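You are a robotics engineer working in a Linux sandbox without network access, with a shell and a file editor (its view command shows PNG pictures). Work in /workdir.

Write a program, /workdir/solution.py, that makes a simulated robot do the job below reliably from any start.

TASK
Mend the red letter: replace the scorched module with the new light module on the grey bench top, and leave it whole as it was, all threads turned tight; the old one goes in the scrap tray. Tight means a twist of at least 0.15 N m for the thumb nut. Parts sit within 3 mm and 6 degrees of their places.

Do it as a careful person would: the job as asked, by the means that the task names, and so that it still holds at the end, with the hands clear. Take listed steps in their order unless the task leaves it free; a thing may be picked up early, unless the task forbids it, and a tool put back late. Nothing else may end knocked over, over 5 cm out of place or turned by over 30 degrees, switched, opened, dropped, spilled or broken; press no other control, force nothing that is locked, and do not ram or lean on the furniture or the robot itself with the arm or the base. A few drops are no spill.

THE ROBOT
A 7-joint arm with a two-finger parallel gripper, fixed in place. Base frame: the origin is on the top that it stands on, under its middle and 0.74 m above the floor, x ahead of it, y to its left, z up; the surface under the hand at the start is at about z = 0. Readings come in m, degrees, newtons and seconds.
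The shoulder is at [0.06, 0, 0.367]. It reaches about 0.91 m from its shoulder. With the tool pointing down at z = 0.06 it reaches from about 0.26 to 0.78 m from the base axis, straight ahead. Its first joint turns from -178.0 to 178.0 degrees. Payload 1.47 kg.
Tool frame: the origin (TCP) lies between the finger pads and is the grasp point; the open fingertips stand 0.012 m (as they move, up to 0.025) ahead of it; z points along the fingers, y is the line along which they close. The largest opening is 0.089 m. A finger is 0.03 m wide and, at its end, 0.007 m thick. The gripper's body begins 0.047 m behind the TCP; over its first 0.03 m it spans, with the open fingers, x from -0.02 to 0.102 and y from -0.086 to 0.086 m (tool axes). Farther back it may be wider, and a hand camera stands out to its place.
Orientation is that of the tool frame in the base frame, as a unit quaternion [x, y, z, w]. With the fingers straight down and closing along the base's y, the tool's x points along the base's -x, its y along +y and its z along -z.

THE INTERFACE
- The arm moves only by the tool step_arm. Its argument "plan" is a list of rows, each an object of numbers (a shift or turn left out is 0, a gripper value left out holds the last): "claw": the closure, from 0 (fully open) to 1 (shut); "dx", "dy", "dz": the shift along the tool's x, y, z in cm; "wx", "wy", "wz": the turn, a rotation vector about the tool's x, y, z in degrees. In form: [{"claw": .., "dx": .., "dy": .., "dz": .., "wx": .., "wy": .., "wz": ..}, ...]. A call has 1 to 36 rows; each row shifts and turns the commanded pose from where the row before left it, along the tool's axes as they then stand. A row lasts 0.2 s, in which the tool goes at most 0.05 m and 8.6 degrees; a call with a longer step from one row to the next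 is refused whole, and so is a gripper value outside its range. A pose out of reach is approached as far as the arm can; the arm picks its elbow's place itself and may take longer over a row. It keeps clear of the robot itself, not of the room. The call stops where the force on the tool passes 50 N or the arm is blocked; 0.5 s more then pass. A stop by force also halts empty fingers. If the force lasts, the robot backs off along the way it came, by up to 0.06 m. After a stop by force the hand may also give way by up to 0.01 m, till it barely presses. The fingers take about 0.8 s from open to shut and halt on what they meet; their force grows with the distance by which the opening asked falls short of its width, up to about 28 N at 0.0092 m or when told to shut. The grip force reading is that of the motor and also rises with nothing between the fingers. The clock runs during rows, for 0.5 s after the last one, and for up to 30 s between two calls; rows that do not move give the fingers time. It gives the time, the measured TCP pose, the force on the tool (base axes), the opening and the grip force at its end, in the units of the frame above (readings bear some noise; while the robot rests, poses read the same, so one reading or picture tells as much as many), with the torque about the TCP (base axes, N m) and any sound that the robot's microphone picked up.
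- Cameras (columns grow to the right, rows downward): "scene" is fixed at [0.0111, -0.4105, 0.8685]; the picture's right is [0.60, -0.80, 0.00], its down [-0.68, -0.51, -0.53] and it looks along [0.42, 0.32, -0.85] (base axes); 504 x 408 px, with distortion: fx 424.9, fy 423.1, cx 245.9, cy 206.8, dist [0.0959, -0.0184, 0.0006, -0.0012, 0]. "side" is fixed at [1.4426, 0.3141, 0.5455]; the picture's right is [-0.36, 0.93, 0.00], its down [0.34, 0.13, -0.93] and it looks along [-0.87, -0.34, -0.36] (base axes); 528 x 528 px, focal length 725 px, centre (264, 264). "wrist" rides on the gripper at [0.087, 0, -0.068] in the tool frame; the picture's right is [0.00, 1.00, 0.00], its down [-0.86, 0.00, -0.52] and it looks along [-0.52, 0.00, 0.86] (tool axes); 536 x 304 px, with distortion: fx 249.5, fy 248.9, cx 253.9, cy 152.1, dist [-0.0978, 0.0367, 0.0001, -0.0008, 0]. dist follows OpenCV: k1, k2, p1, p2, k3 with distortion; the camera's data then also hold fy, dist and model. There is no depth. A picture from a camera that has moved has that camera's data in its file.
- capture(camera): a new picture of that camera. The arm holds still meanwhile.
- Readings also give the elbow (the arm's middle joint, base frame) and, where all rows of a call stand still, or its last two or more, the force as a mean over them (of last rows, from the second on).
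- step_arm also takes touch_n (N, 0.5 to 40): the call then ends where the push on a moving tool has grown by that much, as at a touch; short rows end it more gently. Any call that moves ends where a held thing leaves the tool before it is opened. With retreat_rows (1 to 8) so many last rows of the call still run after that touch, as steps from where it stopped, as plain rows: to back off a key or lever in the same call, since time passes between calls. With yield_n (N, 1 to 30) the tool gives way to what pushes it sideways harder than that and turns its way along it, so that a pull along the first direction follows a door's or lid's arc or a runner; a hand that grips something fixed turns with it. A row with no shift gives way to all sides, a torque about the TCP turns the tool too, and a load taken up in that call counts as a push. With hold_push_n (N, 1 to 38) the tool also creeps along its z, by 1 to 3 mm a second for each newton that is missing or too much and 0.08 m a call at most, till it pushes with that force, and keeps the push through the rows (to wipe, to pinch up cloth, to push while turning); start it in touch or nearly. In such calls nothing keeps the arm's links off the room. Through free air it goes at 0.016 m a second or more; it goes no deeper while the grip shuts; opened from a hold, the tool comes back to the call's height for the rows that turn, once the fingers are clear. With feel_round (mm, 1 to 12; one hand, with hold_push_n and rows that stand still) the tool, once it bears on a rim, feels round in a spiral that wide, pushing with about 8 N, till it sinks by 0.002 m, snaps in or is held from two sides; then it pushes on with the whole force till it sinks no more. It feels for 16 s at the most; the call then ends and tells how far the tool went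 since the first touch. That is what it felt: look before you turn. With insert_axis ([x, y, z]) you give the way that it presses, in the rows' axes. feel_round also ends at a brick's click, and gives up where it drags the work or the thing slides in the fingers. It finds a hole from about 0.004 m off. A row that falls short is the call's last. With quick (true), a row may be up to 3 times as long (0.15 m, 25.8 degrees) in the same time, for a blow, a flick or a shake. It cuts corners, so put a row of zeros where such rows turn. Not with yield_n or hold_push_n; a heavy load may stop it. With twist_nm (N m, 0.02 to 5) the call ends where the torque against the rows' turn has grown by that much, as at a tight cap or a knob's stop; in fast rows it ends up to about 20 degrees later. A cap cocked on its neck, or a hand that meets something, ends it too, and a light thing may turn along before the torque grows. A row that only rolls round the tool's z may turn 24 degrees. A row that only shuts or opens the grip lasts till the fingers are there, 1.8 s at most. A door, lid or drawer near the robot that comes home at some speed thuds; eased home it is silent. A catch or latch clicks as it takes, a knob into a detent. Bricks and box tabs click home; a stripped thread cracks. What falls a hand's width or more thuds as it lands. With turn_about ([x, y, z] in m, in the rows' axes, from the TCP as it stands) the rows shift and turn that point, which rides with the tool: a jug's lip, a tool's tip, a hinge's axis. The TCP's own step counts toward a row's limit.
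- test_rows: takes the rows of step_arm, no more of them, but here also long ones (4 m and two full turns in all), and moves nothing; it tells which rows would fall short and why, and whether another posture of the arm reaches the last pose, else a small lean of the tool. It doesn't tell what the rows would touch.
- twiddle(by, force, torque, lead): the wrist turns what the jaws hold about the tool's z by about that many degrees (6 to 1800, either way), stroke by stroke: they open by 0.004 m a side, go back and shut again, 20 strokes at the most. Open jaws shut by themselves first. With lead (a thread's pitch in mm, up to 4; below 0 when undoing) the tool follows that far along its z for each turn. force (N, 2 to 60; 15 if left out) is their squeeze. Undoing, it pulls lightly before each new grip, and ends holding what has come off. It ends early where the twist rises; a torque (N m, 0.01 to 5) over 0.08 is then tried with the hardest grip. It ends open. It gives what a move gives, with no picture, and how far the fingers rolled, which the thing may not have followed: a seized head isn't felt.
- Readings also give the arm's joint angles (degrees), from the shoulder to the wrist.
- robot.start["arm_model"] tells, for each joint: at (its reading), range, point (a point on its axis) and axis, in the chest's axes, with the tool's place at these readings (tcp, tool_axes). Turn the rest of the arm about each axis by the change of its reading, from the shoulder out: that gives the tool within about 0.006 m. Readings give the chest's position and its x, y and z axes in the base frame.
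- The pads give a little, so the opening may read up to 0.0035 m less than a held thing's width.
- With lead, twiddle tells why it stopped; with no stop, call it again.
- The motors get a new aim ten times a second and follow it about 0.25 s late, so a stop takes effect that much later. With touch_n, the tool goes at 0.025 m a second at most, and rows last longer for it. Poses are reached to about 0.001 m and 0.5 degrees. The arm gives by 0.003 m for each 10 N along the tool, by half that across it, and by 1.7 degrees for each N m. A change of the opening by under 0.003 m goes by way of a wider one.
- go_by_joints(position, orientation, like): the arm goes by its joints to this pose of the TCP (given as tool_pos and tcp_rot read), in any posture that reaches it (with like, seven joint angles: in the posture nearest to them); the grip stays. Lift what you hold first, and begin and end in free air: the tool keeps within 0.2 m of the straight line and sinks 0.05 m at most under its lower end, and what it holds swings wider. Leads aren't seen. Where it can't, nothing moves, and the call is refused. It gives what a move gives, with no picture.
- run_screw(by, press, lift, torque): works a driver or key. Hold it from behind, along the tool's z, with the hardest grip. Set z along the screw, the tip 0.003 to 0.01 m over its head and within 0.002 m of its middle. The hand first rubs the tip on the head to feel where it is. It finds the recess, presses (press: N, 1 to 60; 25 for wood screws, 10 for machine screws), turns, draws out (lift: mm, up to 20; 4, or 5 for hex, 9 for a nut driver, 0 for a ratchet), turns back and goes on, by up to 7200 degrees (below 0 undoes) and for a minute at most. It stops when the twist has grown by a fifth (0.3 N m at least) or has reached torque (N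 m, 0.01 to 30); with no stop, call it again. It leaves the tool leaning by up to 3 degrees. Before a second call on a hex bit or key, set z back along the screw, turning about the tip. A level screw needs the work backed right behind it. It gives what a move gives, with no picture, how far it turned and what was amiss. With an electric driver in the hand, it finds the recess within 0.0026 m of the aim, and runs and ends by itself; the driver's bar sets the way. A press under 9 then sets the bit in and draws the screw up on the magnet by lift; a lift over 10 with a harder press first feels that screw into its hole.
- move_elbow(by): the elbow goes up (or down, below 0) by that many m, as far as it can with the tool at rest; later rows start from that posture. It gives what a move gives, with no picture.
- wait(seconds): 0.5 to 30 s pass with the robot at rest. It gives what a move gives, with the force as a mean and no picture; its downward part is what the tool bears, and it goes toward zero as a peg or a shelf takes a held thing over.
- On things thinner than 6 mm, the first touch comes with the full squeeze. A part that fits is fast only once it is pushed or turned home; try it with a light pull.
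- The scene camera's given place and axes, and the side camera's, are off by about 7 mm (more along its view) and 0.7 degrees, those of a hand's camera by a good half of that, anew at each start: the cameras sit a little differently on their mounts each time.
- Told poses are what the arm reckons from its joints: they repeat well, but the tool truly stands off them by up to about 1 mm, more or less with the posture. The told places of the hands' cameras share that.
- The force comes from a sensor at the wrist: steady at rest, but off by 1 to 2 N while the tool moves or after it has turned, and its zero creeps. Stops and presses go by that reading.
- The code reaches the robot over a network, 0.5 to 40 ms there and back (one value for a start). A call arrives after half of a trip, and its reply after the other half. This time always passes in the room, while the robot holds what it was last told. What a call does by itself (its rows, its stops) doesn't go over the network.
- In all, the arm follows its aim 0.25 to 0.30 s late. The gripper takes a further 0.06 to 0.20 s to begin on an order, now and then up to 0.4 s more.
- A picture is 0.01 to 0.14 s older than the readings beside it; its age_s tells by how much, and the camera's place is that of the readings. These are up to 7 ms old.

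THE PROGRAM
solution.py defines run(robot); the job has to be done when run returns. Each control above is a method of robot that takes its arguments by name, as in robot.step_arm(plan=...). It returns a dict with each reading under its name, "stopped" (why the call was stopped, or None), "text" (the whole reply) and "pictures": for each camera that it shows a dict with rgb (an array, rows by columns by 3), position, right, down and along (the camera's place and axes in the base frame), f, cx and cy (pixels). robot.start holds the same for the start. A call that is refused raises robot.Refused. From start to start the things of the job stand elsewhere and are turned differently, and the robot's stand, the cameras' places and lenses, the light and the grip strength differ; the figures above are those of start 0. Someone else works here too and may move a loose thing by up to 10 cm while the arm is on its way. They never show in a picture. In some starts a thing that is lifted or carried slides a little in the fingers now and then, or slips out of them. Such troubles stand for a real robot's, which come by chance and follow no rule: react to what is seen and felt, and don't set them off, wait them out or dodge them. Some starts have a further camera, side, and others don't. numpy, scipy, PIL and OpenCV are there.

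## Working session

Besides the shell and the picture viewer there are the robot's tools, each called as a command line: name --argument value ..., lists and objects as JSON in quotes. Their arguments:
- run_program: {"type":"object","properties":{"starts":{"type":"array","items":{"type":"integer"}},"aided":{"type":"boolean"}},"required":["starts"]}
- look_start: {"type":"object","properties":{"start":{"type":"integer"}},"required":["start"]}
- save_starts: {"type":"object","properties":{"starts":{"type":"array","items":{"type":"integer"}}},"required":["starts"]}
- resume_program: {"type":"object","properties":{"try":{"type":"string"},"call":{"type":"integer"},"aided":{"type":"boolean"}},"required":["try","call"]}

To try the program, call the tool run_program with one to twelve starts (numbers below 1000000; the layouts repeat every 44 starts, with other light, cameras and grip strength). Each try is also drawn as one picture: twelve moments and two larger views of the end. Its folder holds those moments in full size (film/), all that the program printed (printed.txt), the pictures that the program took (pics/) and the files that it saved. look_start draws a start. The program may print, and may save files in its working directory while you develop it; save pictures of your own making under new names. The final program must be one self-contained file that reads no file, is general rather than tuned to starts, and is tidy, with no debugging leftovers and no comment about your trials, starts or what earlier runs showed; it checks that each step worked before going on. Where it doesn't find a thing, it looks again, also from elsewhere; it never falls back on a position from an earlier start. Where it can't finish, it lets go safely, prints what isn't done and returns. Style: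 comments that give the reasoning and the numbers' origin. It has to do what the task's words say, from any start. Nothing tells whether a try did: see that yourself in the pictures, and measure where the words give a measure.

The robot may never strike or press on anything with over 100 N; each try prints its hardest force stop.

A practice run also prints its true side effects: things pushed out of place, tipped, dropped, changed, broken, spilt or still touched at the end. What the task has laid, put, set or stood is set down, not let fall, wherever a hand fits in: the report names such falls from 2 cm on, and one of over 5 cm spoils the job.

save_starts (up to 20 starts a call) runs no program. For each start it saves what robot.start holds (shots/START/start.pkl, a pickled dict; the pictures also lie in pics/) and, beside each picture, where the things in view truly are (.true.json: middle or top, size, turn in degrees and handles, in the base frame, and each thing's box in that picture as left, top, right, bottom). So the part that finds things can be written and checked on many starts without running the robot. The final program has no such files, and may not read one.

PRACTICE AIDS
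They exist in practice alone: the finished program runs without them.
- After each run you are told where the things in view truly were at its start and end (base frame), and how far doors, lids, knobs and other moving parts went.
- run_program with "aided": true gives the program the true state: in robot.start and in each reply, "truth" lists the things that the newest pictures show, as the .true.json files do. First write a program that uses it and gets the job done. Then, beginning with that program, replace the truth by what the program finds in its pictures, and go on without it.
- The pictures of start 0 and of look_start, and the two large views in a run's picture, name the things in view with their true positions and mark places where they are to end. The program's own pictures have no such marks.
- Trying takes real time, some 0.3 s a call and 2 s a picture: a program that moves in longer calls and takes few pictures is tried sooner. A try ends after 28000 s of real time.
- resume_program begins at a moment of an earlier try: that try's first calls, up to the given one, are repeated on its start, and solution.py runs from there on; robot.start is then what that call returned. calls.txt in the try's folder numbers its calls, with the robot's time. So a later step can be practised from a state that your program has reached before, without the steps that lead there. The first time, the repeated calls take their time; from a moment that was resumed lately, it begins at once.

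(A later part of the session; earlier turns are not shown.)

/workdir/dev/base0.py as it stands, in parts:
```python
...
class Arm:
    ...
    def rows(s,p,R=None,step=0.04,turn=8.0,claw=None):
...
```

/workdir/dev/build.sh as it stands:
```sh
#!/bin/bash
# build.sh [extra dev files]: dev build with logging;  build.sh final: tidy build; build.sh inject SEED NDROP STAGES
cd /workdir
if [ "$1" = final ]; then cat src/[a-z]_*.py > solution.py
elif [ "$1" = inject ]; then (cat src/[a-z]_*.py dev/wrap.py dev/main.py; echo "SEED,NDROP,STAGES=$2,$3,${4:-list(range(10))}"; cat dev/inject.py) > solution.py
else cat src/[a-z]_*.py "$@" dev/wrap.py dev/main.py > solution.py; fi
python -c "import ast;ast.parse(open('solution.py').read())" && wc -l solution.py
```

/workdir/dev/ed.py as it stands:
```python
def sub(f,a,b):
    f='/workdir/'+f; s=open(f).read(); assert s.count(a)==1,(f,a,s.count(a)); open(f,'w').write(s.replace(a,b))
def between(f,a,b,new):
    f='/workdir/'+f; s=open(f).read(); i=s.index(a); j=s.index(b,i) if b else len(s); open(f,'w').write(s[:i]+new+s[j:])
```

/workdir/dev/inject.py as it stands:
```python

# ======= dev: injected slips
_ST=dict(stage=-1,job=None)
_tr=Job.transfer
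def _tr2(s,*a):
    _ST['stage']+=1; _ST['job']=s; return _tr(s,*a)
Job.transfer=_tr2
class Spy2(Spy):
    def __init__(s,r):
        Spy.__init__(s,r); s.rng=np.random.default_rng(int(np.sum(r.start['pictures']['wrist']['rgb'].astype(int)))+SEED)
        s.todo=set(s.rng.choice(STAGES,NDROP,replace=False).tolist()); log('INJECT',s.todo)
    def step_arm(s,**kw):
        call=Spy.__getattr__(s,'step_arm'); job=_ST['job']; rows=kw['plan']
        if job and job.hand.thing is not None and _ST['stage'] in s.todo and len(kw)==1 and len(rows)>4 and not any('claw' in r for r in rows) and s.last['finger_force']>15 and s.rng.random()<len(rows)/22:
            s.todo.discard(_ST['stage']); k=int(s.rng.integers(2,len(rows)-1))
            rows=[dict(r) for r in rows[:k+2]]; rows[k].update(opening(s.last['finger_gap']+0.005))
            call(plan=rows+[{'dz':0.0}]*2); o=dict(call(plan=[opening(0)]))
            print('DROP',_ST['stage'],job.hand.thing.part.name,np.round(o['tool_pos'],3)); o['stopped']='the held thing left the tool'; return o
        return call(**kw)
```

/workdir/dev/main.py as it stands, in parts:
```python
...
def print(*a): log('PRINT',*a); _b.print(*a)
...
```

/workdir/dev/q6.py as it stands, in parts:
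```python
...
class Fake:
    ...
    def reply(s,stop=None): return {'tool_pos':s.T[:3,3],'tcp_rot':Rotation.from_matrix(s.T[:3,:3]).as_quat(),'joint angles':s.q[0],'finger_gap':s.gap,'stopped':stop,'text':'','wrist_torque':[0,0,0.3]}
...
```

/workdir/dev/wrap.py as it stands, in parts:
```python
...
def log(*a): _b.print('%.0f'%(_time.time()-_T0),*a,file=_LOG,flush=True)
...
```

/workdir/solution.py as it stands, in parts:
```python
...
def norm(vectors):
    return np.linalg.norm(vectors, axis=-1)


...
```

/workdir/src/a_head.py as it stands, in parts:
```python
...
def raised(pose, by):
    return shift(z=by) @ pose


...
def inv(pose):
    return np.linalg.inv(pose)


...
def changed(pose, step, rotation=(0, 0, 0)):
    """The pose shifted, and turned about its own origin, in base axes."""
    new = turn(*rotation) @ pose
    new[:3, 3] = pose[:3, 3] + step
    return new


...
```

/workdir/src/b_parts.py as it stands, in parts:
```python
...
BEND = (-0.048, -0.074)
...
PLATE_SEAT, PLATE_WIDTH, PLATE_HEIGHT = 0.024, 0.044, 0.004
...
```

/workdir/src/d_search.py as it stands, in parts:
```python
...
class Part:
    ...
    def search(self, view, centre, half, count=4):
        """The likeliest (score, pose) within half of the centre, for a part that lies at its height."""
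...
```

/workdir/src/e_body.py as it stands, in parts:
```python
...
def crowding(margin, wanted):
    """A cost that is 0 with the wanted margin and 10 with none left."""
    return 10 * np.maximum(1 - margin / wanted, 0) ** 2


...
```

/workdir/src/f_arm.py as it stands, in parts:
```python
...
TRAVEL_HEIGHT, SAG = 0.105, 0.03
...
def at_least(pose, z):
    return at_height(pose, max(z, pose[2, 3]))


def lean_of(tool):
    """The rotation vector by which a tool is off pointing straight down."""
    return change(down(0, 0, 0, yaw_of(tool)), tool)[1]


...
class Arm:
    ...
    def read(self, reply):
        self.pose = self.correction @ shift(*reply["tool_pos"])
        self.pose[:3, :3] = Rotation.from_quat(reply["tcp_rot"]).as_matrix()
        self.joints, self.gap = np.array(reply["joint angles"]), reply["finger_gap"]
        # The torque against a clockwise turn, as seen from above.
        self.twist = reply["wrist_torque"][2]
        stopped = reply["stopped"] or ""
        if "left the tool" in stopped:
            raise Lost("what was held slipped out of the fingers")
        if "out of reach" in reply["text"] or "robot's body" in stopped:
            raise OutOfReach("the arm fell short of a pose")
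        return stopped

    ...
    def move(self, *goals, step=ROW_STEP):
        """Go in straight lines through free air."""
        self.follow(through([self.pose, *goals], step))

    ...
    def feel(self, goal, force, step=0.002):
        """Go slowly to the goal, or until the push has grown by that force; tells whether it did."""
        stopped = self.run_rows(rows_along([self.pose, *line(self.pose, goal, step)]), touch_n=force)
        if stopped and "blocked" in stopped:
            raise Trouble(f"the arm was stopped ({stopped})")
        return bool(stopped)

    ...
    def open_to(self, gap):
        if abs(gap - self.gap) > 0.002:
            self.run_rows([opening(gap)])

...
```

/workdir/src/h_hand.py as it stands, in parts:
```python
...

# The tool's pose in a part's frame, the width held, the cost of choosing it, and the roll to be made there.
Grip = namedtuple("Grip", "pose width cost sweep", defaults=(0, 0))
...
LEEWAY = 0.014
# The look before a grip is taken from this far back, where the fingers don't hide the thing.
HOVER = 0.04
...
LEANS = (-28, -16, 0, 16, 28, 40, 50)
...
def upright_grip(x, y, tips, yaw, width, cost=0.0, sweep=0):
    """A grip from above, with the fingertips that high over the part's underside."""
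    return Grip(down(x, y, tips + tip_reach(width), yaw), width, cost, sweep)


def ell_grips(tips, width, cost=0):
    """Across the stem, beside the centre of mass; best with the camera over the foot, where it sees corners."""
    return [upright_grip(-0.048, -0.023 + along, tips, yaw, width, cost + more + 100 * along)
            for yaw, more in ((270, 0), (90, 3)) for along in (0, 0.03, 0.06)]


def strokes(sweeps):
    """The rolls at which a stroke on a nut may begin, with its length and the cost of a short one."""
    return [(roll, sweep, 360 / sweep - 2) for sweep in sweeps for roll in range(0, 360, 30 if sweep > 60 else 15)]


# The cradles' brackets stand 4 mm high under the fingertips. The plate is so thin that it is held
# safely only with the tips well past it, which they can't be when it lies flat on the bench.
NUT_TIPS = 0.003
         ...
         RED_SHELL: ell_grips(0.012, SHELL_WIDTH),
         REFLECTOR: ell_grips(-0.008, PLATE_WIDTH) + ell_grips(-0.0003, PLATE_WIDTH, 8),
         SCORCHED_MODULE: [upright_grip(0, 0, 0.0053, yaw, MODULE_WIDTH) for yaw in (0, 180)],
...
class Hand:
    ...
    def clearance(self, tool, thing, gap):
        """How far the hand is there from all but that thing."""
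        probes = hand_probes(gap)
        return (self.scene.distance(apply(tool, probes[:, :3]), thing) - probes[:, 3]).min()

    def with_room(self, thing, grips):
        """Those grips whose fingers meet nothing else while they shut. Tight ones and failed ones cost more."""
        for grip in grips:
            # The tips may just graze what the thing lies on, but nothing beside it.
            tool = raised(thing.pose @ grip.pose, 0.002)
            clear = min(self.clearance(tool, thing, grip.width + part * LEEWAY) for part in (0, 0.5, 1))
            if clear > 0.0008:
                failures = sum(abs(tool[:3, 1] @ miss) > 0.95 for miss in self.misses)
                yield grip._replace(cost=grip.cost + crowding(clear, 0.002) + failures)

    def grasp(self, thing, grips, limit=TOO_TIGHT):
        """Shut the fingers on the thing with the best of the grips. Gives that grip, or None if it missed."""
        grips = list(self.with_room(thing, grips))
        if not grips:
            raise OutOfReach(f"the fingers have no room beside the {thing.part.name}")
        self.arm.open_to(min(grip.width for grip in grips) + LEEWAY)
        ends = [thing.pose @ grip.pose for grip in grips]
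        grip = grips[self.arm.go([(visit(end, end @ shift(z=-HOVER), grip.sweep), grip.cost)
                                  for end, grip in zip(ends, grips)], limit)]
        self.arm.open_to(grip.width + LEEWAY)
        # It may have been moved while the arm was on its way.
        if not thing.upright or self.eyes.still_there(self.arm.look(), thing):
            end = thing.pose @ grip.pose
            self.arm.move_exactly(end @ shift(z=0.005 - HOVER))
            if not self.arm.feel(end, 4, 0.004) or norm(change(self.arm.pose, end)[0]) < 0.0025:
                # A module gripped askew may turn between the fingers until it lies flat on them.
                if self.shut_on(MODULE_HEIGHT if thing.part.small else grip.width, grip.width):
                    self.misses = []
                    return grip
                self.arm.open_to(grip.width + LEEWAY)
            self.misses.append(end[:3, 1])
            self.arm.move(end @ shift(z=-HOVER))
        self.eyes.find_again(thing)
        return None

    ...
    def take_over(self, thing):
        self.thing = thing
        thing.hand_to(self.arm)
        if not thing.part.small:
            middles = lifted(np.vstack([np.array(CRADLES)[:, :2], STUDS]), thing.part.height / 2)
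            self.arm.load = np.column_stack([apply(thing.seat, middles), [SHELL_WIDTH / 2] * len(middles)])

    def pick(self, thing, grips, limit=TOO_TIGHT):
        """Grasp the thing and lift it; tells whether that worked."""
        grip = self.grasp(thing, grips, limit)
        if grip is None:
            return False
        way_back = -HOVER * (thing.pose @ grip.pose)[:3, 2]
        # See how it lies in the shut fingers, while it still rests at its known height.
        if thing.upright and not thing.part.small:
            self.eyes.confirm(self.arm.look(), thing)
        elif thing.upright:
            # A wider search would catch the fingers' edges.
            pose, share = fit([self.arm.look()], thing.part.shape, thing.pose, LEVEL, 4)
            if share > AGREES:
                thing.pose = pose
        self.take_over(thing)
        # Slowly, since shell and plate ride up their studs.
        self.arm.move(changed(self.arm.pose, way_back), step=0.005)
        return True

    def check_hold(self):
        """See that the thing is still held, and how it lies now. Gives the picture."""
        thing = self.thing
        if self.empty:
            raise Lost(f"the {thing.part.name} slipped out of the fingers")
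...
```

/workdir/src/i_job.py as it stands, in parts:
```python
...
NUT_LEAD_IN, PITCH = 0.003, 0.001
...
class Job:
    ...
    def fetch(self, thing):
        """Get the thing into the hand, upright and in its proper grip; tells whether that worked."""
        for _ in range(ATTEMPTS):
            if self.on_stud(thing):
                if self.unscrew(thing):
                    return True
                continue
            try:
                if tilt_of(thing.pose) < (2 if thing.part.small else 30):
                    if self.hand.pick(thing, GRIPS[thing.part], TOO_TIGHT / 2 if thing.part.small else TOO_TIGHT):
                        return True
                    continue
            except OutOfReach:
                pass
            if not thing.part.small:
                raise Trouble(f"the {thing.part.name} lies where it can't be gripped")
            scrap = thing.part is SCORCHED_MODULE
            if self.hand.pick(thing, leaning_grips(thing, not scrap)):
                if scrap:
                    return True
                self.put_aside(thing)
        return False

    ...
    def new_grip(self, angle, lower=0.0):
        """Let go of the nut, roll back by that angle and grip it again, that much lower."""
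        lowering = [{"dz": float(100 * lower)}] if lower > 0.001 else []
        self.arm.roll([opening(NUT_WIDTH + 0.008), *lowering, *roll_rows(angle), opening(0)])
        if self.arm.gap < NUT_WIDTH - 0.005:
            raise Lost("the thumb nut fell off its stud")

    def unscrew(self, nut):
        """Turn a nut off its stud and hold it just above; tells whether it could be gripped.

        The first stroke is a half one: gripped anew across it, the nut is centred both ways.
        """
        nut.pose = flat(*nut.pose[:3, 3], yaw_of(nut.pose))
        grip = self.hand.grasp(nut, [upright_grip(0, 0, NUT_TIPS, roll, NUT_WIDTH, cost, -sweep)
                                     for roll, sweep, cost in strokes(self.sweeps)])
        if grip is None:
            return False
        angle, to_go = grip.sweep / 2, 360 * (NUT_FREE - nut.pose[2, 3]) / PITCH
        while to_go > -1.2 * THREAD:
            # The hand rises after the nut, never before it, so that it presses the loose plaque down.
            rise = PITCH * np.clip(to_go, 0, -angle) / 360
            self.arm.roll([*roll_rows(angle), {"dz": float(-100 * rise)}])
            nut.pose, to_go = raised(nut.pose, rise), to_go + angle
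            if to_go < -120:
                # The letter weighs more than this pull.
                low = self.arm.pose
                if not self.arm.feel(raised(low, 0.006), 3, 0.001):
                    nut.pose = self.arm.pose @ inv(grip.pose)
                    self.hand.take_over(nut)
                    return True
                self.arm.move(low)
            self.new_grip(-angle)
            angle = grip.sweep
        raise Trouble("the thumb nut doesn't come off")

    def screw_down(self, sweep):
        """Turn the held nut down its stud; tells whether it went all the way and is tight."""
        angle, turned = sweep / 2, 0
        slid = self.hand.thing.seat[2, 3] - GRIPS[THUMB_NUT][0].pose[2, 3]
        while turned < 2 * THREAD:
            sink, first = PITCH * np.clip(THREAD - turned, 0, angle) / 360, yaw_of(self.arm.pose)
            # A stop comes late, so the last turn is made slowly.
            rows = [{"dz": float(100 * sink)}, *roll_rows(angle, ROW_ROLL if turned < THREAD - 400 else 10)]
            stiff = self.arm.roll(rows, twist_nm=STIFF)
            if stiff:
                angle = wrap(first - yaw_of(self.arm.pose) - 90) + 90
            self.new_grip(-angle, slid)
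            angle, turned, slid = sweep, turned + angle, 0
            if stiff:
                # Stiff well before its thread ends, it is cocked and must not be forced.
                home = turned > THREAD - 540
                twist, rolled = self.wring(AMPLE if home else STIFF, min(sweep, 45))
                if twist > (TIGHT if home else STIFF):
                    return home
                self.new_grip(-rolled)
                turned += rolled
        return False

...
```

```bash
cd /workdir && grep -n "FOUND\|left the tool\|>> find_again\|>> fetch\|PRINT" runs/031_start370/log.txt | cut -c1-150; echo; grep -n "FOUND\|left the tool\|>> find_again\|>> fetch\|PRINT\|>> put_aside" runs/031_start369/log.txt | cut -c1-150
```

```text
86:47 >> fetch thumb nut(353.9 -398.7 50.0 y-180.0 t0.0)
132:275 #65 step n=6 t142 (281.2 -374.9 78.3 y0.0 t0.0) F [0.37, 0.19, -0.02] T [-0.02, 0.03, 0.0] g0.0/22 q [58, -46, -120, 130, -65, 44, -15] {'stop
168:310    FOUND thumb nut (281.3 -387.9 10.0 y17.2 t0.0) tilt 0 mid [ 281.29 -387.88   17.  ]
169:310 >> fetch thumb nut(281.3 -387.9 10.0 y17.2 t0.0)
188:329 #97 step n=11 t191 (280.6 -386.7 62.1 y-42.9 t0.2) F [0.1, -0.3, 0.0] T [0.05, 0.02, 0.0] g0.0/22 q [61, -48, -124, 128, -66, 43, 27] {'stoppe
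224:377    FOUND thumb nut (281.3 -388.3 10.0 y17.3 t0.0) tilt 0 mid [ 281.34 -388.31   17.  ]
225:377 >> fetch thumb nut(281.3 -388.3 10.0 y17.3 t0.0)
271:427 >> fetch thumb nut(250.7 -241.7 50.0 y-180.0 t0.0)
357:712 >> fetch red shell(305.2 -316.5 10.0 y-179.9 t0.0)
407:770 >> fetch reflector plate(304.8 -316.9 24.0 y-179.9 t0.0)
468:820 >> fetch scorched module(353.2 -299.0 13.0 y-89.9 t0.0)
518:857 >> fetch light module(425.0 -50.7 -0.0 y-175.0 t0.0)
568:886 >> fetch reflector plate(-10.8 -344.9 40.0 y75.0 t0.0)
621:936 >> fetch red shell(24.3 -377.1 0.0 y-120.2 t0.0)
672:987 >> fetch thumb nut(239.7 -402.2 10.0 y0.2 t0.0)
758:1329 >> fetch thumb nut(240.0 -342.9 10.0 y-45.4 t0.0)
843:1575 PRINT The letter is mended.

94:55 >> fetch thumb nut(254.7 -346.9 50.0 y180.0 t0.0)
176:355    FOUND thumb nut (241.4 -314.2 60.2 y158.2 t90.0) tilt 90 mid [ 238.82 -320.74   60.18]
177:355 >> fetch thumb nut(241.4 -314.2 60.2 y158.2 t90.0)
188:377 >> find_again thumb nut(241.4 -314.2 60.2 y158.2 t90.0)
223:421    FOUND thumb nut (240.1 -313.8 60.3 y167.5 t90.0) tilt 90 mid [ 238.61 -320.67   60.3 ]
237:445 >> put_aside thumb nut(236.9 -324.4 98.4 y167.5 t90.0)
290:514    FOUND thumb nut (469.2 -184.2 0.0 y16.7 t0.0) tilt 0 mid [ 469.16 -184.17    7.  ]
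336:560 >> fetch thumb nut(154.1 -187.3 50.0 y178.8 t0.0)
482:1021 >> fetch red shell(206.3 -264.6 10.0 y179.7 t0.0)
502:1045 >> put_aside red shell(206.7 -265.1 49.1 y179.1 t0.1)
532:1073 >> fetch reflector plate(206.2 -264.9 24.0 y179.8 t0.0)
596:1132 >> fetch scorched module(253.8 -247.1 13.0 y-90.3 t0.0)
646:1177 >> fetch light module(55.2 -281.3 -0.0 y42.0 t0.0)
695:1230 >> fetch reflector plate(398.1 -19.3 40.0 y14.1 t0.0)
748:1285 >> fetch red shell(385.6 -65.7 0.0 y179.2 t0.0)
801:1344 >> fetch thumb nut(178.3 -325.2 10.0 y-45.4 t0.0)
885:1633 >> fetch thumb nut(139.4 -290.3 10.0 y-136.0 t0.0)
1032:2115 PRINT The letter is mended.
```

View /workdir/runs/031_start370/film.png

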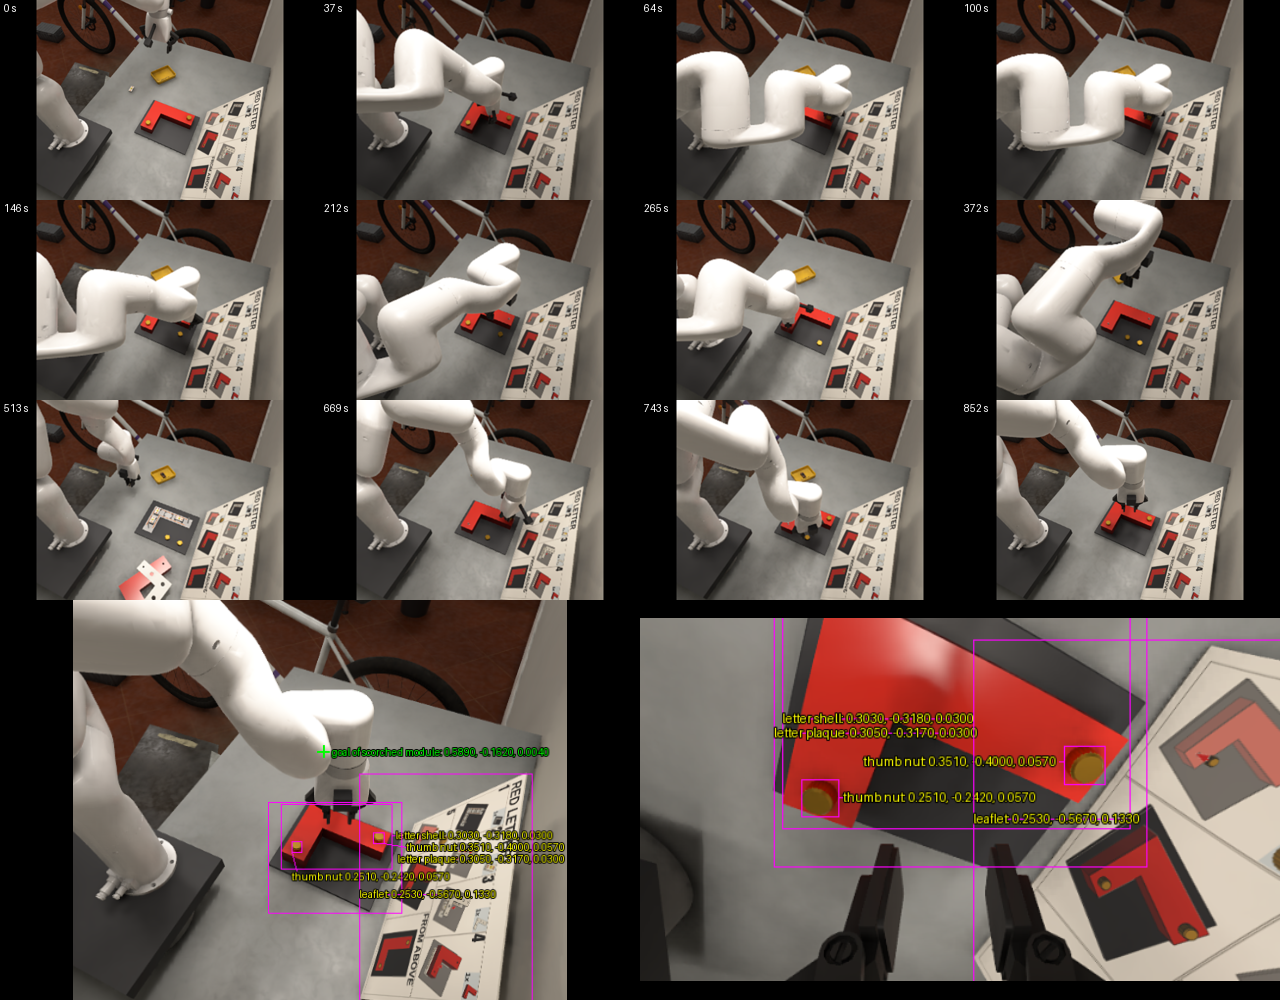

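```bash
cd /workdir && sed -n 94,150p runs/031_start369/log.txt | sed -e 's/ q \[[^]]*\]//' -e 's/, /,/g' | grep -v "cap wrist\|plan_" | cut -c1-190
```

```text
55 >> fetch thumb nut(254.7 -346.9 50.0 y180.0 t0.0)
55 >> unscrew thumb nut(254.7 -346.9 50.0 y180.0 t0.0)
55 >> grasp thumb nut(254.7 -346.9 50.0 y180.0 t0.0)
56 #31 step n=1 t56 (207.3 -264.5 170.5 y39.2 t0.1) F [0.34,-0.69,-0.24] T [0.15,0.06,0.03] g37.3/0 
60 #32 step n=16 t60 (253.8 -347.3 118.2 y-60.0 t0.4) F [0.49,-0.8,-0.13] T [0.12,0.07,0.02] g37.3/0 
61 #33 test_rows {'n': 4} {}
62    confirm thumb nut (254.7 -346.9 50.0 y180.0 t0.0) -> (255.2 -345.9 50.0 y180.0 t0.0) share 0.78 
63 #35 step n=3 t62 (253.9 -345.8 113.1 y-60.0 t0.3) F [0.55,-0.83,-0.21] T [0.14,0.09,0.02] g37.3/0 
64 #36 step n=3 t63 (255.5 -346.3 112.0 y-60.0 t0.3) F [0.45,-0.72,-0.09] T [0.11,0.05,0.03] g37.3/0 
65 #37 step n=3 t64 (254.0 -346.0 113.3 y-60.0 t0.3) F [0.37,-0.62,-0.04] T [0.12,0.07,0.01] g37.3/0 
67 #38 step touch_n=4 n=9 t66 (254.1 -345.6 78.2 y-60.0 t0.1) F [0.0,0.0,-0.1] T [0.0,0.0,0.0] g37.3/0 
67 >> shut_on
70 #39 step n=1 t67 (254.1 -345.6 78.2 y-60.0 t0.1) F [-0.17,0.09,0.12] T [-0.04,0.02,0.01] g22.7/28 
73 #40 step n=1 t68 (254.1 -345.6 78.2 y-60.0 t0.1) F [-0.44,-0.01,0.14] T [-0.04,-0.01,-0.02] g22.7/28 
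80 #41 step n=5 t70 (254.2 -346.1 78.7 y30.0 t0.2) F [-0.4,-0.2,0.2] T [0.03,0.02,0.04] g22.7/28 
87 #42 step n=6 t72 (254.4 -346.1 78.4 y-60.3 t0.4) F [-0.2,0.1,0.1] T [-0.05,0.01,-0.02] g22.7/28 
99 #43 step n=9 t75 (254.0 -346.0 79.9 y120.2 t0.3) F [-0.9,1.5,2.9] T [-0.04,0.05,0.0] g22.7/28 
105 #44 step n=10 t78 (254.2 -346.5 79.4 y-60.2 t0.4) F [-0.3,0.0,-0.1] T [-0.05,0.02,0.01] g22.7/28 
117 #45 step n=9 t81 (253.6 -345.5 80.6 y120.1 t0.2) F [-2.4,3.0,3.3] T [0.0,-0.1,-0.02] g22.7/28 
125 #46 step n=10 t85 (254.4 -345.9 79.6 y-60.1 t0.1) F [1.3,-1.2,0.4] T [-0.02,0.01,-0.01] g22.7/28 
137 #47 step n=9 t87 (253.2 -345.3 81.0 y120.0 t0.3) F [-3.2,2.6,4.6] T [-0.04,-0.03,0.02] g22.7/28 
146 #48 step n=10 t91 (254.1 -345.9 80.3 y-60.3 t0.3) F [-1.2,-0.5,1.0] T [-0.07,0.02,-0.02] g22.7/28 
156 #49 step n=9 t94 (253.7 -345.5 81.7 y120.2 t0.1) F [-2.4,2.6,4.0] T [-0.05,-0.03,-0.02] g22.7/28 
164 #50 step n=10 t98 (254.2 -346.1 80.3 y-60.0 t0.3) F [-1.1,0.9,0.3] T [-0.03,-0.02,-0.02] g22.7/28 
173 #51 step n=9 t100 (253.5 -345.4 81.8 y120.2 t0.2) F [-2.4,4.0,3.8] T [-0.07,-0.02,-0.02] g22.7/28 
179 #52 step n=10 t104 (254.1 -346.2 81.2 y-60.2 t0.2) F [-1.4,0.0,0.2] T [-0.04,0.02,-0.02] g22.7/28 
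186 #53 step n=9 t106 (253.6 -345.4 82.5 y120.3 t0.0) F [-2.9,3.5,3.8] T [-0.05,-0.01,-0.03] g22.7/28 
192 #54 step n=10 t110 (253.8 -345.8 81.3 y-60.4 t0.3) F [-0.8,0.3,0.2] T [-0.04,0.01,-0.03] g22.7/28 
201 #55 step n=9 t113 (253.9 -345.8 82.7 y120.2 t0.2) F [-1.6,1.5,2.6] T [-0.02,-0.04,-0.02] g22.7/28 
205 #56 step n=10 t116 (254.3 -346.3 81.9 y-60.3 t0.3) F [-0.5,0.1,0.0] T [-0.02,-0.01,-0.03] g22.7/28 
216 #57 step n=9 t119 (253.1 -345.0 83.4 y120.4 t0.2) F [-1.8,3.5,3.4] T [0.0,-0.12,-0.03] g22.7/28 
221 #58 step n=10 t123 (253.9 -345.8 82.2 y-60.1 t0.1) F [-0.4,0.0,-0.1] T [-0.04,-0.04,-0.01] g22.7/28 
231 #59 step n=9 t125 (253.2 -345.4 83.6 y120.3 t0.3) F [-1.6,3.6,3.4] T [-0.04,-0.08,-0.03] g22.7/28 
236 #60 step n=10 t129 (253.6 -345.7 83.0 y-60.4 t0.5) F [-0.5,0.4,-0.3] T [-0.06,0.0,-0.02] g22.7/27 
243 #61 step n=9 t132 (253.2 -345.2 84.1 y120.4 t0.2) F [-2.2,3.2,3.2] T [-0.05,-0.08,-0.03] g22.7/28 
251 #62 step n=10 t136 (254.0 -346.4 83.8 y-59.8 t0.4) F [0.2,-0.1,0.3] T [-0.02,-0.01,-0.03] g22.7/28 
259 #63 step n=9 t138 (253.1 -344.9 85.1 y120.3 t0.1) F [-2.5,2.6,3.7] T [-0.01,-0.02,-0.03] g22.7/28 
264 #64 step n=10 t142 (254.1 -345.8 83.5 y-60.4 t0.3) F [0.0,0.9,-0.5] T [-0.08,-0.04,-0.02] g22.7/28 
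275 #65 step n=9 t144 (253.6 -345.7 84.7 y120.3 t0.3) F [-2.7,3.5,3.5] T [-0.03,-0.03,0.0] g22.7/28 
281 #66 step n=10 t149 (254.4 -346.2 84.3 y-60.3 t0.2) F [-0.1,0.0,-0.3] T [0.0,-0.01,0.0] g22.4/28 
290 #67 step n=9 t151 (253.4 -345.2 85.3 y120.2 t0.1) F [-1.9,3.6,3.4] T [0.02,0.0,0.0] g22.4/28 
295 #68 step touch_n=3 n=7 t152 (254.0 -346.6 88.0 y120.0 t0.2) F [-1.2,0.4,3.3] T [0.01,0.0,0.0] g22.4/28 {'stopped': "stopped in row 5: the force on the tool changed by as much as was aske
299 #69 step n=3 t154 (254.2 -346.7 87.9 y120.0 t0.4) F [-2.08,-0.23,8.65] T [0.01,0.05,0.01] g22.4/28 
307 #70 step n=10 t158 (253.4 -345.0 84.2 y-60.3 t0.1) F [0.1,-0.3,-0.2] T [0.03,0.0,0.01] g0.0/23 
307 >> let_go
309 #71 step n=1 t159 (253.4 -345.0 84.2 y-60.3 t0.1) F [0.09,-0.28,-0.14] T [0.03,-0.02,0.01] g14.0/0 
311 #72 step n=5 t161 (252.9 -344.1 124.1 y-60.1 t0.1) F [0.07,-0.2,-0.04] T [0.01,0.02,0.01] g14.0/0 
311 >> find_loose thumb nut(255.2 -345.9 56.0 y180.0 t0.0)
313 #73 step n=1 t162 (253.0 -344.3 124.1 y-60.3 t0.1) F [0.16,-0.25,-0.24] T [0.04,0.02,0.01] g88.8/0 
313 >> poses_of_small thumb nut(255.2 -345.9 56.0 y180.0 t0.0)
313 >> look_round
317 #74 step n=20 t167 (226.2 -338.5 201.4 y164.8 t0.2) F [-0.5,0.62,0.28] T [-0.12,-0.07,-0.02] g88.8/0 
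```

```bash
cd /workdir && cat > dev/g2.py <<'EOF'
import glob,re
n=0;rows=[]
for f in sorted(glob.glob('runs/0[123]*/log.txt')):
    L=[l for l in open(f) if re.search(r'#\d+ step',l)]
    for a,b,c in zip(L,L[1:],L[2:]):
        m=re.search(r'touch_n=3 n=([67]) ',b)
        if not m: continue
        g=lambda l:(float(re.search(r'\(\S+ \S+ (\S+) y',l)[1]),eval(re.search(r' F (\[.*?\])',l)[1]))
        (z0,F0),(z1,F1),(z2,F2)=g(a),g(b),g(c)
        if z1<z0: continue
        n+=1; rows.append((F0[2],F1[2],z1-z0,'stopped' in b))
        if 'stopped' in b: print(f[5:-8],z0,F0,'->',round(z1-z0,1),F1,'next',round(z2-z0,1),F2,b[b.index('stopped in'):][:230] if '369' in f else b[b.index('stopped in'):][:18])
import numpy as np
r=np.array([x for x in rows if not x[3]]); print(n,np.percentile(r[:,:3],[0,5,50,95,100],axis=0))
EOF
python dev/g2.py
```

```text
025_start124 83.0 [-2.8, -0.2, 0.8] -> 3.0 [0.0, 0.0, 0.2] next 2.9 [-0.97, -3.47, 9.76] stopped in row 5: 
031_start369 85.3 [-1.9, 3.6, 3.4] -> 2.7 [-1.2, 0.4, 3.3] next 2.6 [-2.08, -0.23, 8.65] stopped in row 5: the force on the tool changed by as much as was asked; 's line, as far along as

031_start393 84.9 [-0.8, 2.9, 3.8] -> 1.0 [0.1, 1.1, -0.2] next 0.0 [-0.44, 4.07, 1.23] stopped in row 5: 
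255 [[-7.1   -1.1    5.2  ]
 [-1.045 -0.8    5.5  ]
 [ 0.2   -0.5    6.2  ]
 [ 3.39  -0.1    6.8  ]
 [ 5.7    0.1    7.3  ]]
```

```bash
cd /workdir && cat > /tmp/e.py <<'EOF'
exec(open('/workdir/dev/ed.py').read())
between('src/h_hand.py',"# The tool's pose in a part's frame, the width held","# The look before a grip",'''# The fingers come down this much wider than what they are to hold; in a tight spot, only by the second figure.
LEEWAY, LEAST_LEEWAY = 0.014, 0.006
# The tool's pose in a part's frame, the width held, the cost of choosing it, and the roll to be made there.
Grip = namedtuple("Grip", "pose width cost sweep leeway", defaults=(0, 0, LEEWAY))
''')
between('src/h_hand.py',"def ell_grips(","def strokes(",'''def ell_grips(tips, width, cost=0):
    """Grips across the strokes of the L.

    Best is the stem beside the centre of mass, with the camera towards the bend, where it sees corners.
    The others are for a part that has fallen among other things.
    """
    spots = [(BEND[0], -0.023 + along, 270, 100 * along) for along in np.arange(0, 0.11, 0.015)]
    spots += [(along, BEND[1], 180, 8 + 100 * along) for along in np.arange(0, 0.07, 0.015)]
    return [upright_grip(x, y, tips, yaw + flip, width, cost + more + flip / 60)
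            for x, y, yaw, more in spots for flip in (0, 180)]


''')
sub('src/h_hand.py',"REFLECTOR: ell_grips(-0.008, PLATE_WIDTH) + ell_grips(-0.0003, PLATE_WIDTH, 8),",
"""REFLECTOR: [grip for tips, cost in ((-0.008, 0), (-0.004, 4), (-0.0003, 8), (0.001, 16))
                     for grip in ell_grips(tips, PLATE_WIDTH, cost)],""")
between('src/h_hand.py',"    def with_room(","    def grasp(",'''    def with_room(self, thing, grips):
        """Those grips whose fingers meet nothing else while they shut. Tight ones and failed ones cost more."""
        for grip in grips:
            # The tips may just graze what the thing lies on, but nothing beside it.
            tool = raised(thing.pose @ grip.pose, 0.002)
            failures = sum(abs(tool[:3, 1] @ miss) > 0.95 for miss in self.misses)
            for leeway, more in ((LEEWAY, 0), (LEAST_LEEWAY, 6)):
                clear = min(self.clearance(tool, thing, grip.width + part * leeway) for part in (0, 0.5, 1))
                if clear > 0.0008:
                    yield grip._replace(cost=grip.cost + more + crowding(clear, 0.002) + failures, leeway=leeway)
                    break

''')
sub('src/h_hand.py',"self.arm.open_to(min(grip.width for grip in grips) + LEEWAY)","self.arm.open_to(min(grip.width for grip in grips) + LEEWAY)")
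sub('src/h_hand.py',"""        self.arm.open_to(grip.width + LEEWAY)
        # It may""","""        self.arm.open_to(grip.width + grip.leeway)
        # It may""")
sub('src/h_hand.py',"""                self.arm.open_to(grip.width + LEEWAY)
""","""                self.arm.open_to(grip.width + grip.leeway)
""")
EOF
cat dev/ed.py; python /tmp/e.py && sed -n 1,50p src/h_hand.py && time python dev/g1.py 150 -v
```

```text
def sub(f,a,b):
    f='/workdir/'+f; s=open(f).read(); assert s.count(a)==1,(f,a,s.count(a)); open(f,'w').write(s.replace(a,b))
def between(f,a,b,new):
    f='/workdir/'+f; s=open(f).read(); i=s.index(a); j=s.index(b,i) if b else len(s); open(f,'w').write(s[:i]+new+s[j:])
# ---------------------------------------------------------------- grips

# The fingers come down this much wider than what they are to hold; in a tight spot, only by the second figure.
LEEWAY, LEAST_LEEWAY = 0.014, 0.006
# The tool's pose in a part's frame, the width held, the cost of choosing it, and the roll to be made there.
Grip = namedtuple("Grip", "pose width cost sweep leeway", defaults=(0, 0, LEEWAY))
# The look before a grip is taken from this far back, where the fingers don't hide the thing.
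HOVER = 0.04
# Leans about the closing line. Leaning further towards the camera (below 0), the camera meets the bench.
LEANS = (-28, -16, 0, 16, 28, 40, 50)
# Between flat fingers a thing can slide along the tool's x and z, and turn about its y. For a small thing,
# one picture can't tell these apart, so what is seen is put down to the slide that its weight makes.
IN_FINGERS, DOWN_FINGERS = (0.01, 0.0005, 0.005, 0.5, 10, 0.5), (1e-6, 0.0005, 0.005, 1e-4, 1e-4, 0.5)


def upright_grip(x, y, tips, yaw, width, cost=0.0, sweep=0):
    """A grip from above, with the fingertips that high over the part's underside."""
    return Grip(down(x, y, tips + tip_reach(width), yaw), width, cost, sweep)


def ell_grips(tips, width, cost=0):
    """Grips across the strokes of the L.

    Best is the stem beside the centre of mass, with the camera towards the bend, where it sees corners.
    The others are for a part that has fallen among other things.
    """
    spots = [(BEND[0], -0.023 + along, 270, 100 * along) for along in np.arange(0, 0.11, 0.015)]
    spots += [(along, BEND[1], 180, 8 + 100 * along) for along in np.arange(0, 0.07, 0.015)]
    return [upright_grip(x, y, tips, yaw + flip, width, cost + more + flip / 60)
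            for x, y, yaw, more in spots for flip in (0, 180)]


def strokes(sweeps):
    """The rolls at which a stroke on a nut may begin, with its length and the cost of a short one."""
    return [(roll, sweep, 360 / sweep - 2) for sweep in sweeps for roll in range(0, 360, 30 if sweep > 60 else 15)]


# The cradles' brackets stand 4 mm high under the fingertips. The plate is so thin that it is held
# safely only with the tips well past it, which they can't be when it lies flat on the bench.
NUT_TIPS = 0.003
GRIPS = {THUMB_NUT: [upright_grip(0, 0, NUT_TIPS, yaw, NUT_WIDTH) for yaw in range(0, 360, 30)],
         RED_SHELL: ell_grips(0.012, SHELL_WIDTH),
         REFLECTOR: [grip for tips, cost in ((-0.008, 0), (-0.004, 4), (-0.0003, 8), (0.001, 16))
                     for grip in ell_grips(tips, PLATE_WIDTH, cost)],
         SCORCHED_MODULE: [upright_grip(0, 0, 0.0053, yaw, MODULE_WIDTH) for yaw in (0, 180)],
         LIGHT_MODULE: [upright_grip(0, 0, 0.0048, yaw, MODULE_WIDTH) for yaw in (0, 180)]}


def leaning_grips(thing, to_right):
    """Grips for a small thing that lies tipped over, or where the hand can't get straight above it.
plate letter n 150 steep 0.06 none 0.0 cost pct [ 0.    4.    8.   10.48]
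plate shell n 150 steep 0.07 none 0.0 cost pct [0.   6.   8.   9.11]
shell letter n 150 steep 0.05 none 0.0 cost pct [0. 0. 0. 0.]
382 (-45.2 -35.1 13.0 yaw -4.30 tilt 0.00) [('(-48.0 -8.0 23.1 yaw -90.00 tilt 180.00)', np.float64(15.7)), ('(-48.0 -8.0 23.1 yaw 90.00 tilt 180.00)', np.float64(18.7)), ('(-48.0 7.0 23.1 yaw -90.00 tilt 180.00)', np.float64(17.6)), ('(-48.0 7.0 23.1 yaw 90.00 tilt 180.00)', np.float64(20.6)), ('(-48.0 -8.0 24.4 yaw -90.00 tilt 180.00)', np.float64(23.5)), ('(-48.0 -8.0 24.4 yaw 90.00 tilt 180.00)', np.float64(26.5))]
real	1m22.002s
user	1m19.642s
sys	0m1.892s
```

```bash
cd /workdir && cat > /tmp/e.py <<'EOF'
exec(open('/workdir/dev/ed.py').read())
sub('src/h_hand.py',"""        way_back = -HOVER * (thing.pose @ grip.pose)[:3, 2]
""","""        # A small thing leaves the way the fingers came; a large one goes straight up, as it may hang on a stud.
        way_back = -HOVER * (thing.pose @ grip.pose)[:3, 2] if thing.part.small else (0, 0, HOVER)
""")
sub('src/h_hand.py',"""        self.arm.move(changed(self.arm.pose, way_back), step=0.005)
        return True
""","""        self.arm.move(changed(self.arm.pose, way_back), step=0.005)
        if not (thing.upright or thing.part.small):
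            # Carried aslant, its low end would sweep over the other things.
            high = at_least(self.arm.pose, TRAVEL_HEIGHT + SAG)
            self.arm.move(high, changed(high, 0, -lean_of(high)), step=0.01)
        return True
""")
sub('src/i_job.py',"(2 if thing.part.small else 30)","(2 if thing.part.small else max(LEANS))")
between('src/i_job.py',"""            if to_go < -120:
""","""            self.new_grip(-angle)
            angle = grip.sweep""","""            if to_go < -120 and self.lifts_off():
                nut.pose = self.arm.pose @ inv(grip.pose)
                self.hand.take_over(nut)
                return True
""")
sub('src/i_job.py',"""    def screw_down(self, sweep):""",'''    def lifts_off(self):
        """Pull at the gripped nut, with less than the letter weighs; tells whether it came off."""
        low = self.arm.pose
        for _ in range(3):
            if not self.arm.feel(raised(low, 2 * NUT_LEAD_IN), 3, 0.001):
                return True
            # A stop with no pull on the hand is only the nut springing free of the stud's side.
            if self.arm.pull > 2:
                break
        self.arm.move(low)
        return False

    def screw_down(self, sweep):''')
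sub('src/f_arm.py',"""        # The torque against a clockwise turn, as seen from above.
        self.twist = reply["wrist_torque"][2]
""","""        # The downward force on the tool, and the torque against a clockwise turn as seen from above.
        self.pull, self.twist = -reply["ft_force"][2], reply["wrist_torque"][2]
""")
EOF
python /tmp/e.py; grep -n "TOO_TIGHT\b.*=\|EASY.*=" src/*.py | head -3; grep -n "#68 step" runs/031_start369/log.txt; cat dev/wrap.py | head -70; cat dev/main.py
```

```text
src/e_body.py:22:EASY, TOO_TIGHT = 1.0, 9.0
137:295 #68 step touch_n=3 n=7 t152 (254.0 -346.6 88.0 y120.0 t0.2) F [-1.2, 0.4, 3.3] T [0.01, 0.0, 0.0] g22.4/28 q [46, -47, -112, 138, -70, 46, -133] {'stopped': "stopped in row 5: the force on the tool changed by as much as was asked; 's line, as far along as

# ================= dev only
import pickle, time as _time, builtins as _b, traceback as _tb
np.set_printoptions(precision=2, suppress=True, linewidth=200)
_T0=_time.time(); _LOG=open('log.txt','w')
def log(*a): _b.print('%.0f'%(_time.time()-_T0),*a,file=_LOG,flush=True)
def ps(T): return 'None' if T is None else '(%.1f %.1f %.1f y%.1f t%.1f)'%(*(T[:3,3]*1000),yaw_of(T),min(tilt_of(T),180-tilt_of(T)))
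class Spy:
    def __init__(s,r): s.r=r; s.start=r.start; s.Refused=r.Refused; s.n=0; s.truth=r.start.get('truth'); s.last=r.start
    def __getattr__(s,name):
        def call(**kw):
            try: o=getattr(s.r,name)(**kw)
            except s.Refused as e: log('REFUSED',name,str(e)[:300],np.round(kw.get('like',0)),np.round(kw.get('position',0),3)); raise
            s.n+=1
            if o.get('truth'): s.truth=o['truth']
            if name=='capture':
                d=dict(o['pictures'][kw['camera']]); d.update(truth=o.get('truth'),tool_p=s.last['tool_pos'],tool_R=Rotation.from_quat(s.last['tcp_rot']).as_matrix(),gap=s.last['finger_gap'],cam=kw['camera'])
                pickle.dump(d,open('s_%04d.pkl'%s.n,'wb')); log('#%d cap'%s.n,kw['camera']); return o
            a={k:v for k,v in kw.items() if k not in('plan','orientation','position','like')}
            if 'plan' in kw: a['n']=len(kw['plan'])
            x={k:v for k,v in o.items() if v and k not in ('text','truth','pictures','stops so far','chest position','chest axes','elbow','joint angles','tcp_rot',"joints allow a turn about the tool's z of",'clock','tool_pos','ft_force','mean force','wrist_torque','finger_gap','finger_force') and not k.startswith('stopped in')}
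            if 'tool_pos' in o and name!='test_rows':
                s.last=o; T=shift(*o['tool_pos']); T[:3,:3]=Rotation.from_quat(o['tcp_rot']).as_matrix()
                log('#%d'%s.n,name[:4],' '.join('%s=%s'%kv for kv in a.items()),'t%.0f'%o['clock'],ps(T),'F',o.get('mean force',o['ft_force']),'T',o['wrist_torque'],'g%.1f/%.0f'%(o['finger_gap']*1e3,o['finger_force']),'q',[int(round(q)) for q in o['joint angles']],str(x).replace('the commanded pose now lies on the row','')[:110] if x else '')
            else: log('#%d'%s.n,name,a,str(x)[:400])
            return o
        return call
    def true(s,name):
        return [flat(t['centre'][0],t['centre'][1],t['foot_top_z'][0],t['yaw']) for t in s.truth if t['name']==name and 'centre' in t]
    def tr(s,*names):
        for t in s.truth or []:
            if 'centre' in t and any(n in t['name'] for n in names): log('   T',t['name'],t['centre'],t['yaw'],t['tilt'],t['foot_top_z'])
_fit=fit; _Q=0
def fit(views,shape,guess,*a,**k):
    p,q=_fit(views,shape,guess,*a,**k); _Q or log('   fit',[n for n,v in globals().items() if v is shape],ps(guess),'->',ps(p),'%.2f'%q); return p,q
def _trace(cls,name,fmt=None):
    f=getattr(cls,name)
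    def g(self,*a,**k):
        if fmt is None: log('>>',name,*[x.part.name+ps(x.pose if x.seat is not None else None) if hasattr(x,'part') else x.name for x in a if hasattr(x,'part') or hasattr(x,'name')])
        t=_time.time(); r=f(self,*a,**k)
        if fmt is not None: log('  ',name,fmt(self,a,r),'%.1fs'%(_time.time()-t))
        return r
    setattr(cls,name,g)
_trace(Arm,'plan_rows',lambda s,a,r:'n%d cost %.2f worst %.2f opt %s'%(len(a[0]),*r[:3]))
_trace(Arm,'plan_joints',lambda s,a,r:'cost %.2f worst %.2f opt %d %s'%(*r[:3],np.round(r[4])))
_trace(Part,'search',lambda s,a,r:s.name+' '+' '.join('%.2f%s'%(x,ps(p)) for x,p in r[:3]))
_cal=calibrate
def calibrate(*a):
    m,p=_cal(*a); log('   mount',m[:3,3]*1e3,change(np.eye(4),m)[1],*map(ps,p)); pickle.dump(m,open('mount.pkl','wb')); return m,p

_trace(Arm,'unwind')
for _c in (Job,Hand,Eyes):
    for _n in [n for n,v in vars(_c).items() if type(v).__name__=='function' and not n.startswith('_') and n not in ('on_stud','height_over','look_down','clearance','tool_for','steps','new_grip','confirm','still_there','places_aside','check_hold','open_up','with_room','take_over','places_round')]: _trace(_c,_n)
_run=run
def print(*a): log('PRINT',*a); _b.print(*a)
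_blobs=blobs
def blobs(v,m,*a):
    r=_blobs(v,m,*a); log('   blobs',m.__name__,*[np.round(x*1e3) for x in r[:6]]); return r
def _fp(f):
    def g(v,point,solids):
        global _Q; _Q=1; r=f(v,point,solids); _Q=0; log('   fallen',len(v),np.round(point*1e3),ps(r[0]),'tilt %.0f share %.2f'%(tilt_of(r[0]),r[1])); return r
    return g
SIGNS={k:(c,_fp(f)) for k,(c,f) in SIGNS.items()}
_fl=Eyes.find_loose
def _fl2(s,thing):
    pickle.dump(([([n for n,v in globals().items() if v is sh][0],p) for sh,p in s.scene.solids(thing)],thing.part.name,thing.pose),open('loose_%04d.pkl'%s.arm.robot.n,'wb'))
    _fl(s,thing); log('   FOUND',thing.part.name,ps(thing.pose),'tilt %.0f'%tilt_of(thing.pose),'mid',apply(thing.pose,thing.part.middle)*1e3); s.arm.robot.tr(thing.part.name.replace('red ',''))
Eyes.find_loose=_fl2
_ch=Hand.check_hold
def _ch2(s):
    global _Q; _Q=1; a=s.thing.seat
    try: v=_ch(s)
    finally: _Q=0
    r=s.arm.robot; t=[x for x in r.true(s.thing.part.name.replace('red ','letter ')) if apart(x,s.thing.pose)<0.02] if r.truth else []
    log('   held',s.thing.part.name,'moved',*[np.round(x*k,1) for x,k in zip(change(a,s.thing.seat),(1e3,1))],'share %.2f'%_fit([v],s.thing.part.shape,s.thing.pose,FIXED,2)[1],ps(s.thing.pose),'true',*map(ps,t)); return v
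Hand.check_hold=_ch2
_cf=Eyes.confirm
def _cf2(s,v,t):
    global _Q; _Q=1; a=t.pose; r=_cf(s,v,t); _Q=0
    log('   confirm',t.part.name,ps(a),'->',ps(t.pose),'share %.2f'%_fit([v],t.part.shape,t.pose,LEVEL if not r else FIXED,6 if not r else 2,s.scene.solids(t))[1],'' if r else 'UNSEEN'); return r
Eyes.confirm=_cf2
def run(robot):
    try: _run(globals().get('Spy2',Spy)(robot))
    except Exception: log(_tb.format_exc()); _b.print(_tb.format_exc()[-300:])
    log('END')
```

```bash
cd /workdir && python - <<'EOF'
from PIL import Image
import numpy as np
print(np.array(Image.open('runs/031_start382/pics/000_wrist.png')).astype(int)[...,:3].sum())
EOF
ls runs/031_start382/pics | head -4; head -3 runs/031_start382/log.txt
```

```text
47755590
000_scene.json
000_scene.png
000_side.json
000_side.png
0 >> survey
1 #1 step n=3 t1 (-14.6 -389.1 340.3 y179.9 t0.0) F [0.17, 0.16, 0.21] T [-0.02, 0.03, 0.0] g88.9/0 q [-106, -15, 5, 130, 1, 65, 78] 
1 >> letter_candidates
```

```bash
cd /workdir && dev/build.sh inject 5 3 "[2,3,3,6,6,7]" && cat >> solution.py <<'EOF'
_i2=Spy2.__init__
def _i3(s,r):
    _i2(s,r)
    if norm(np.array(r.start['tool_pos'][:2])-(-0.0146,-0.3891))<0.004: s.todo=set(); log('NO INJECT')
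Spy2.__init__=_i3
EOF
```

```text
2288 solution.py
```

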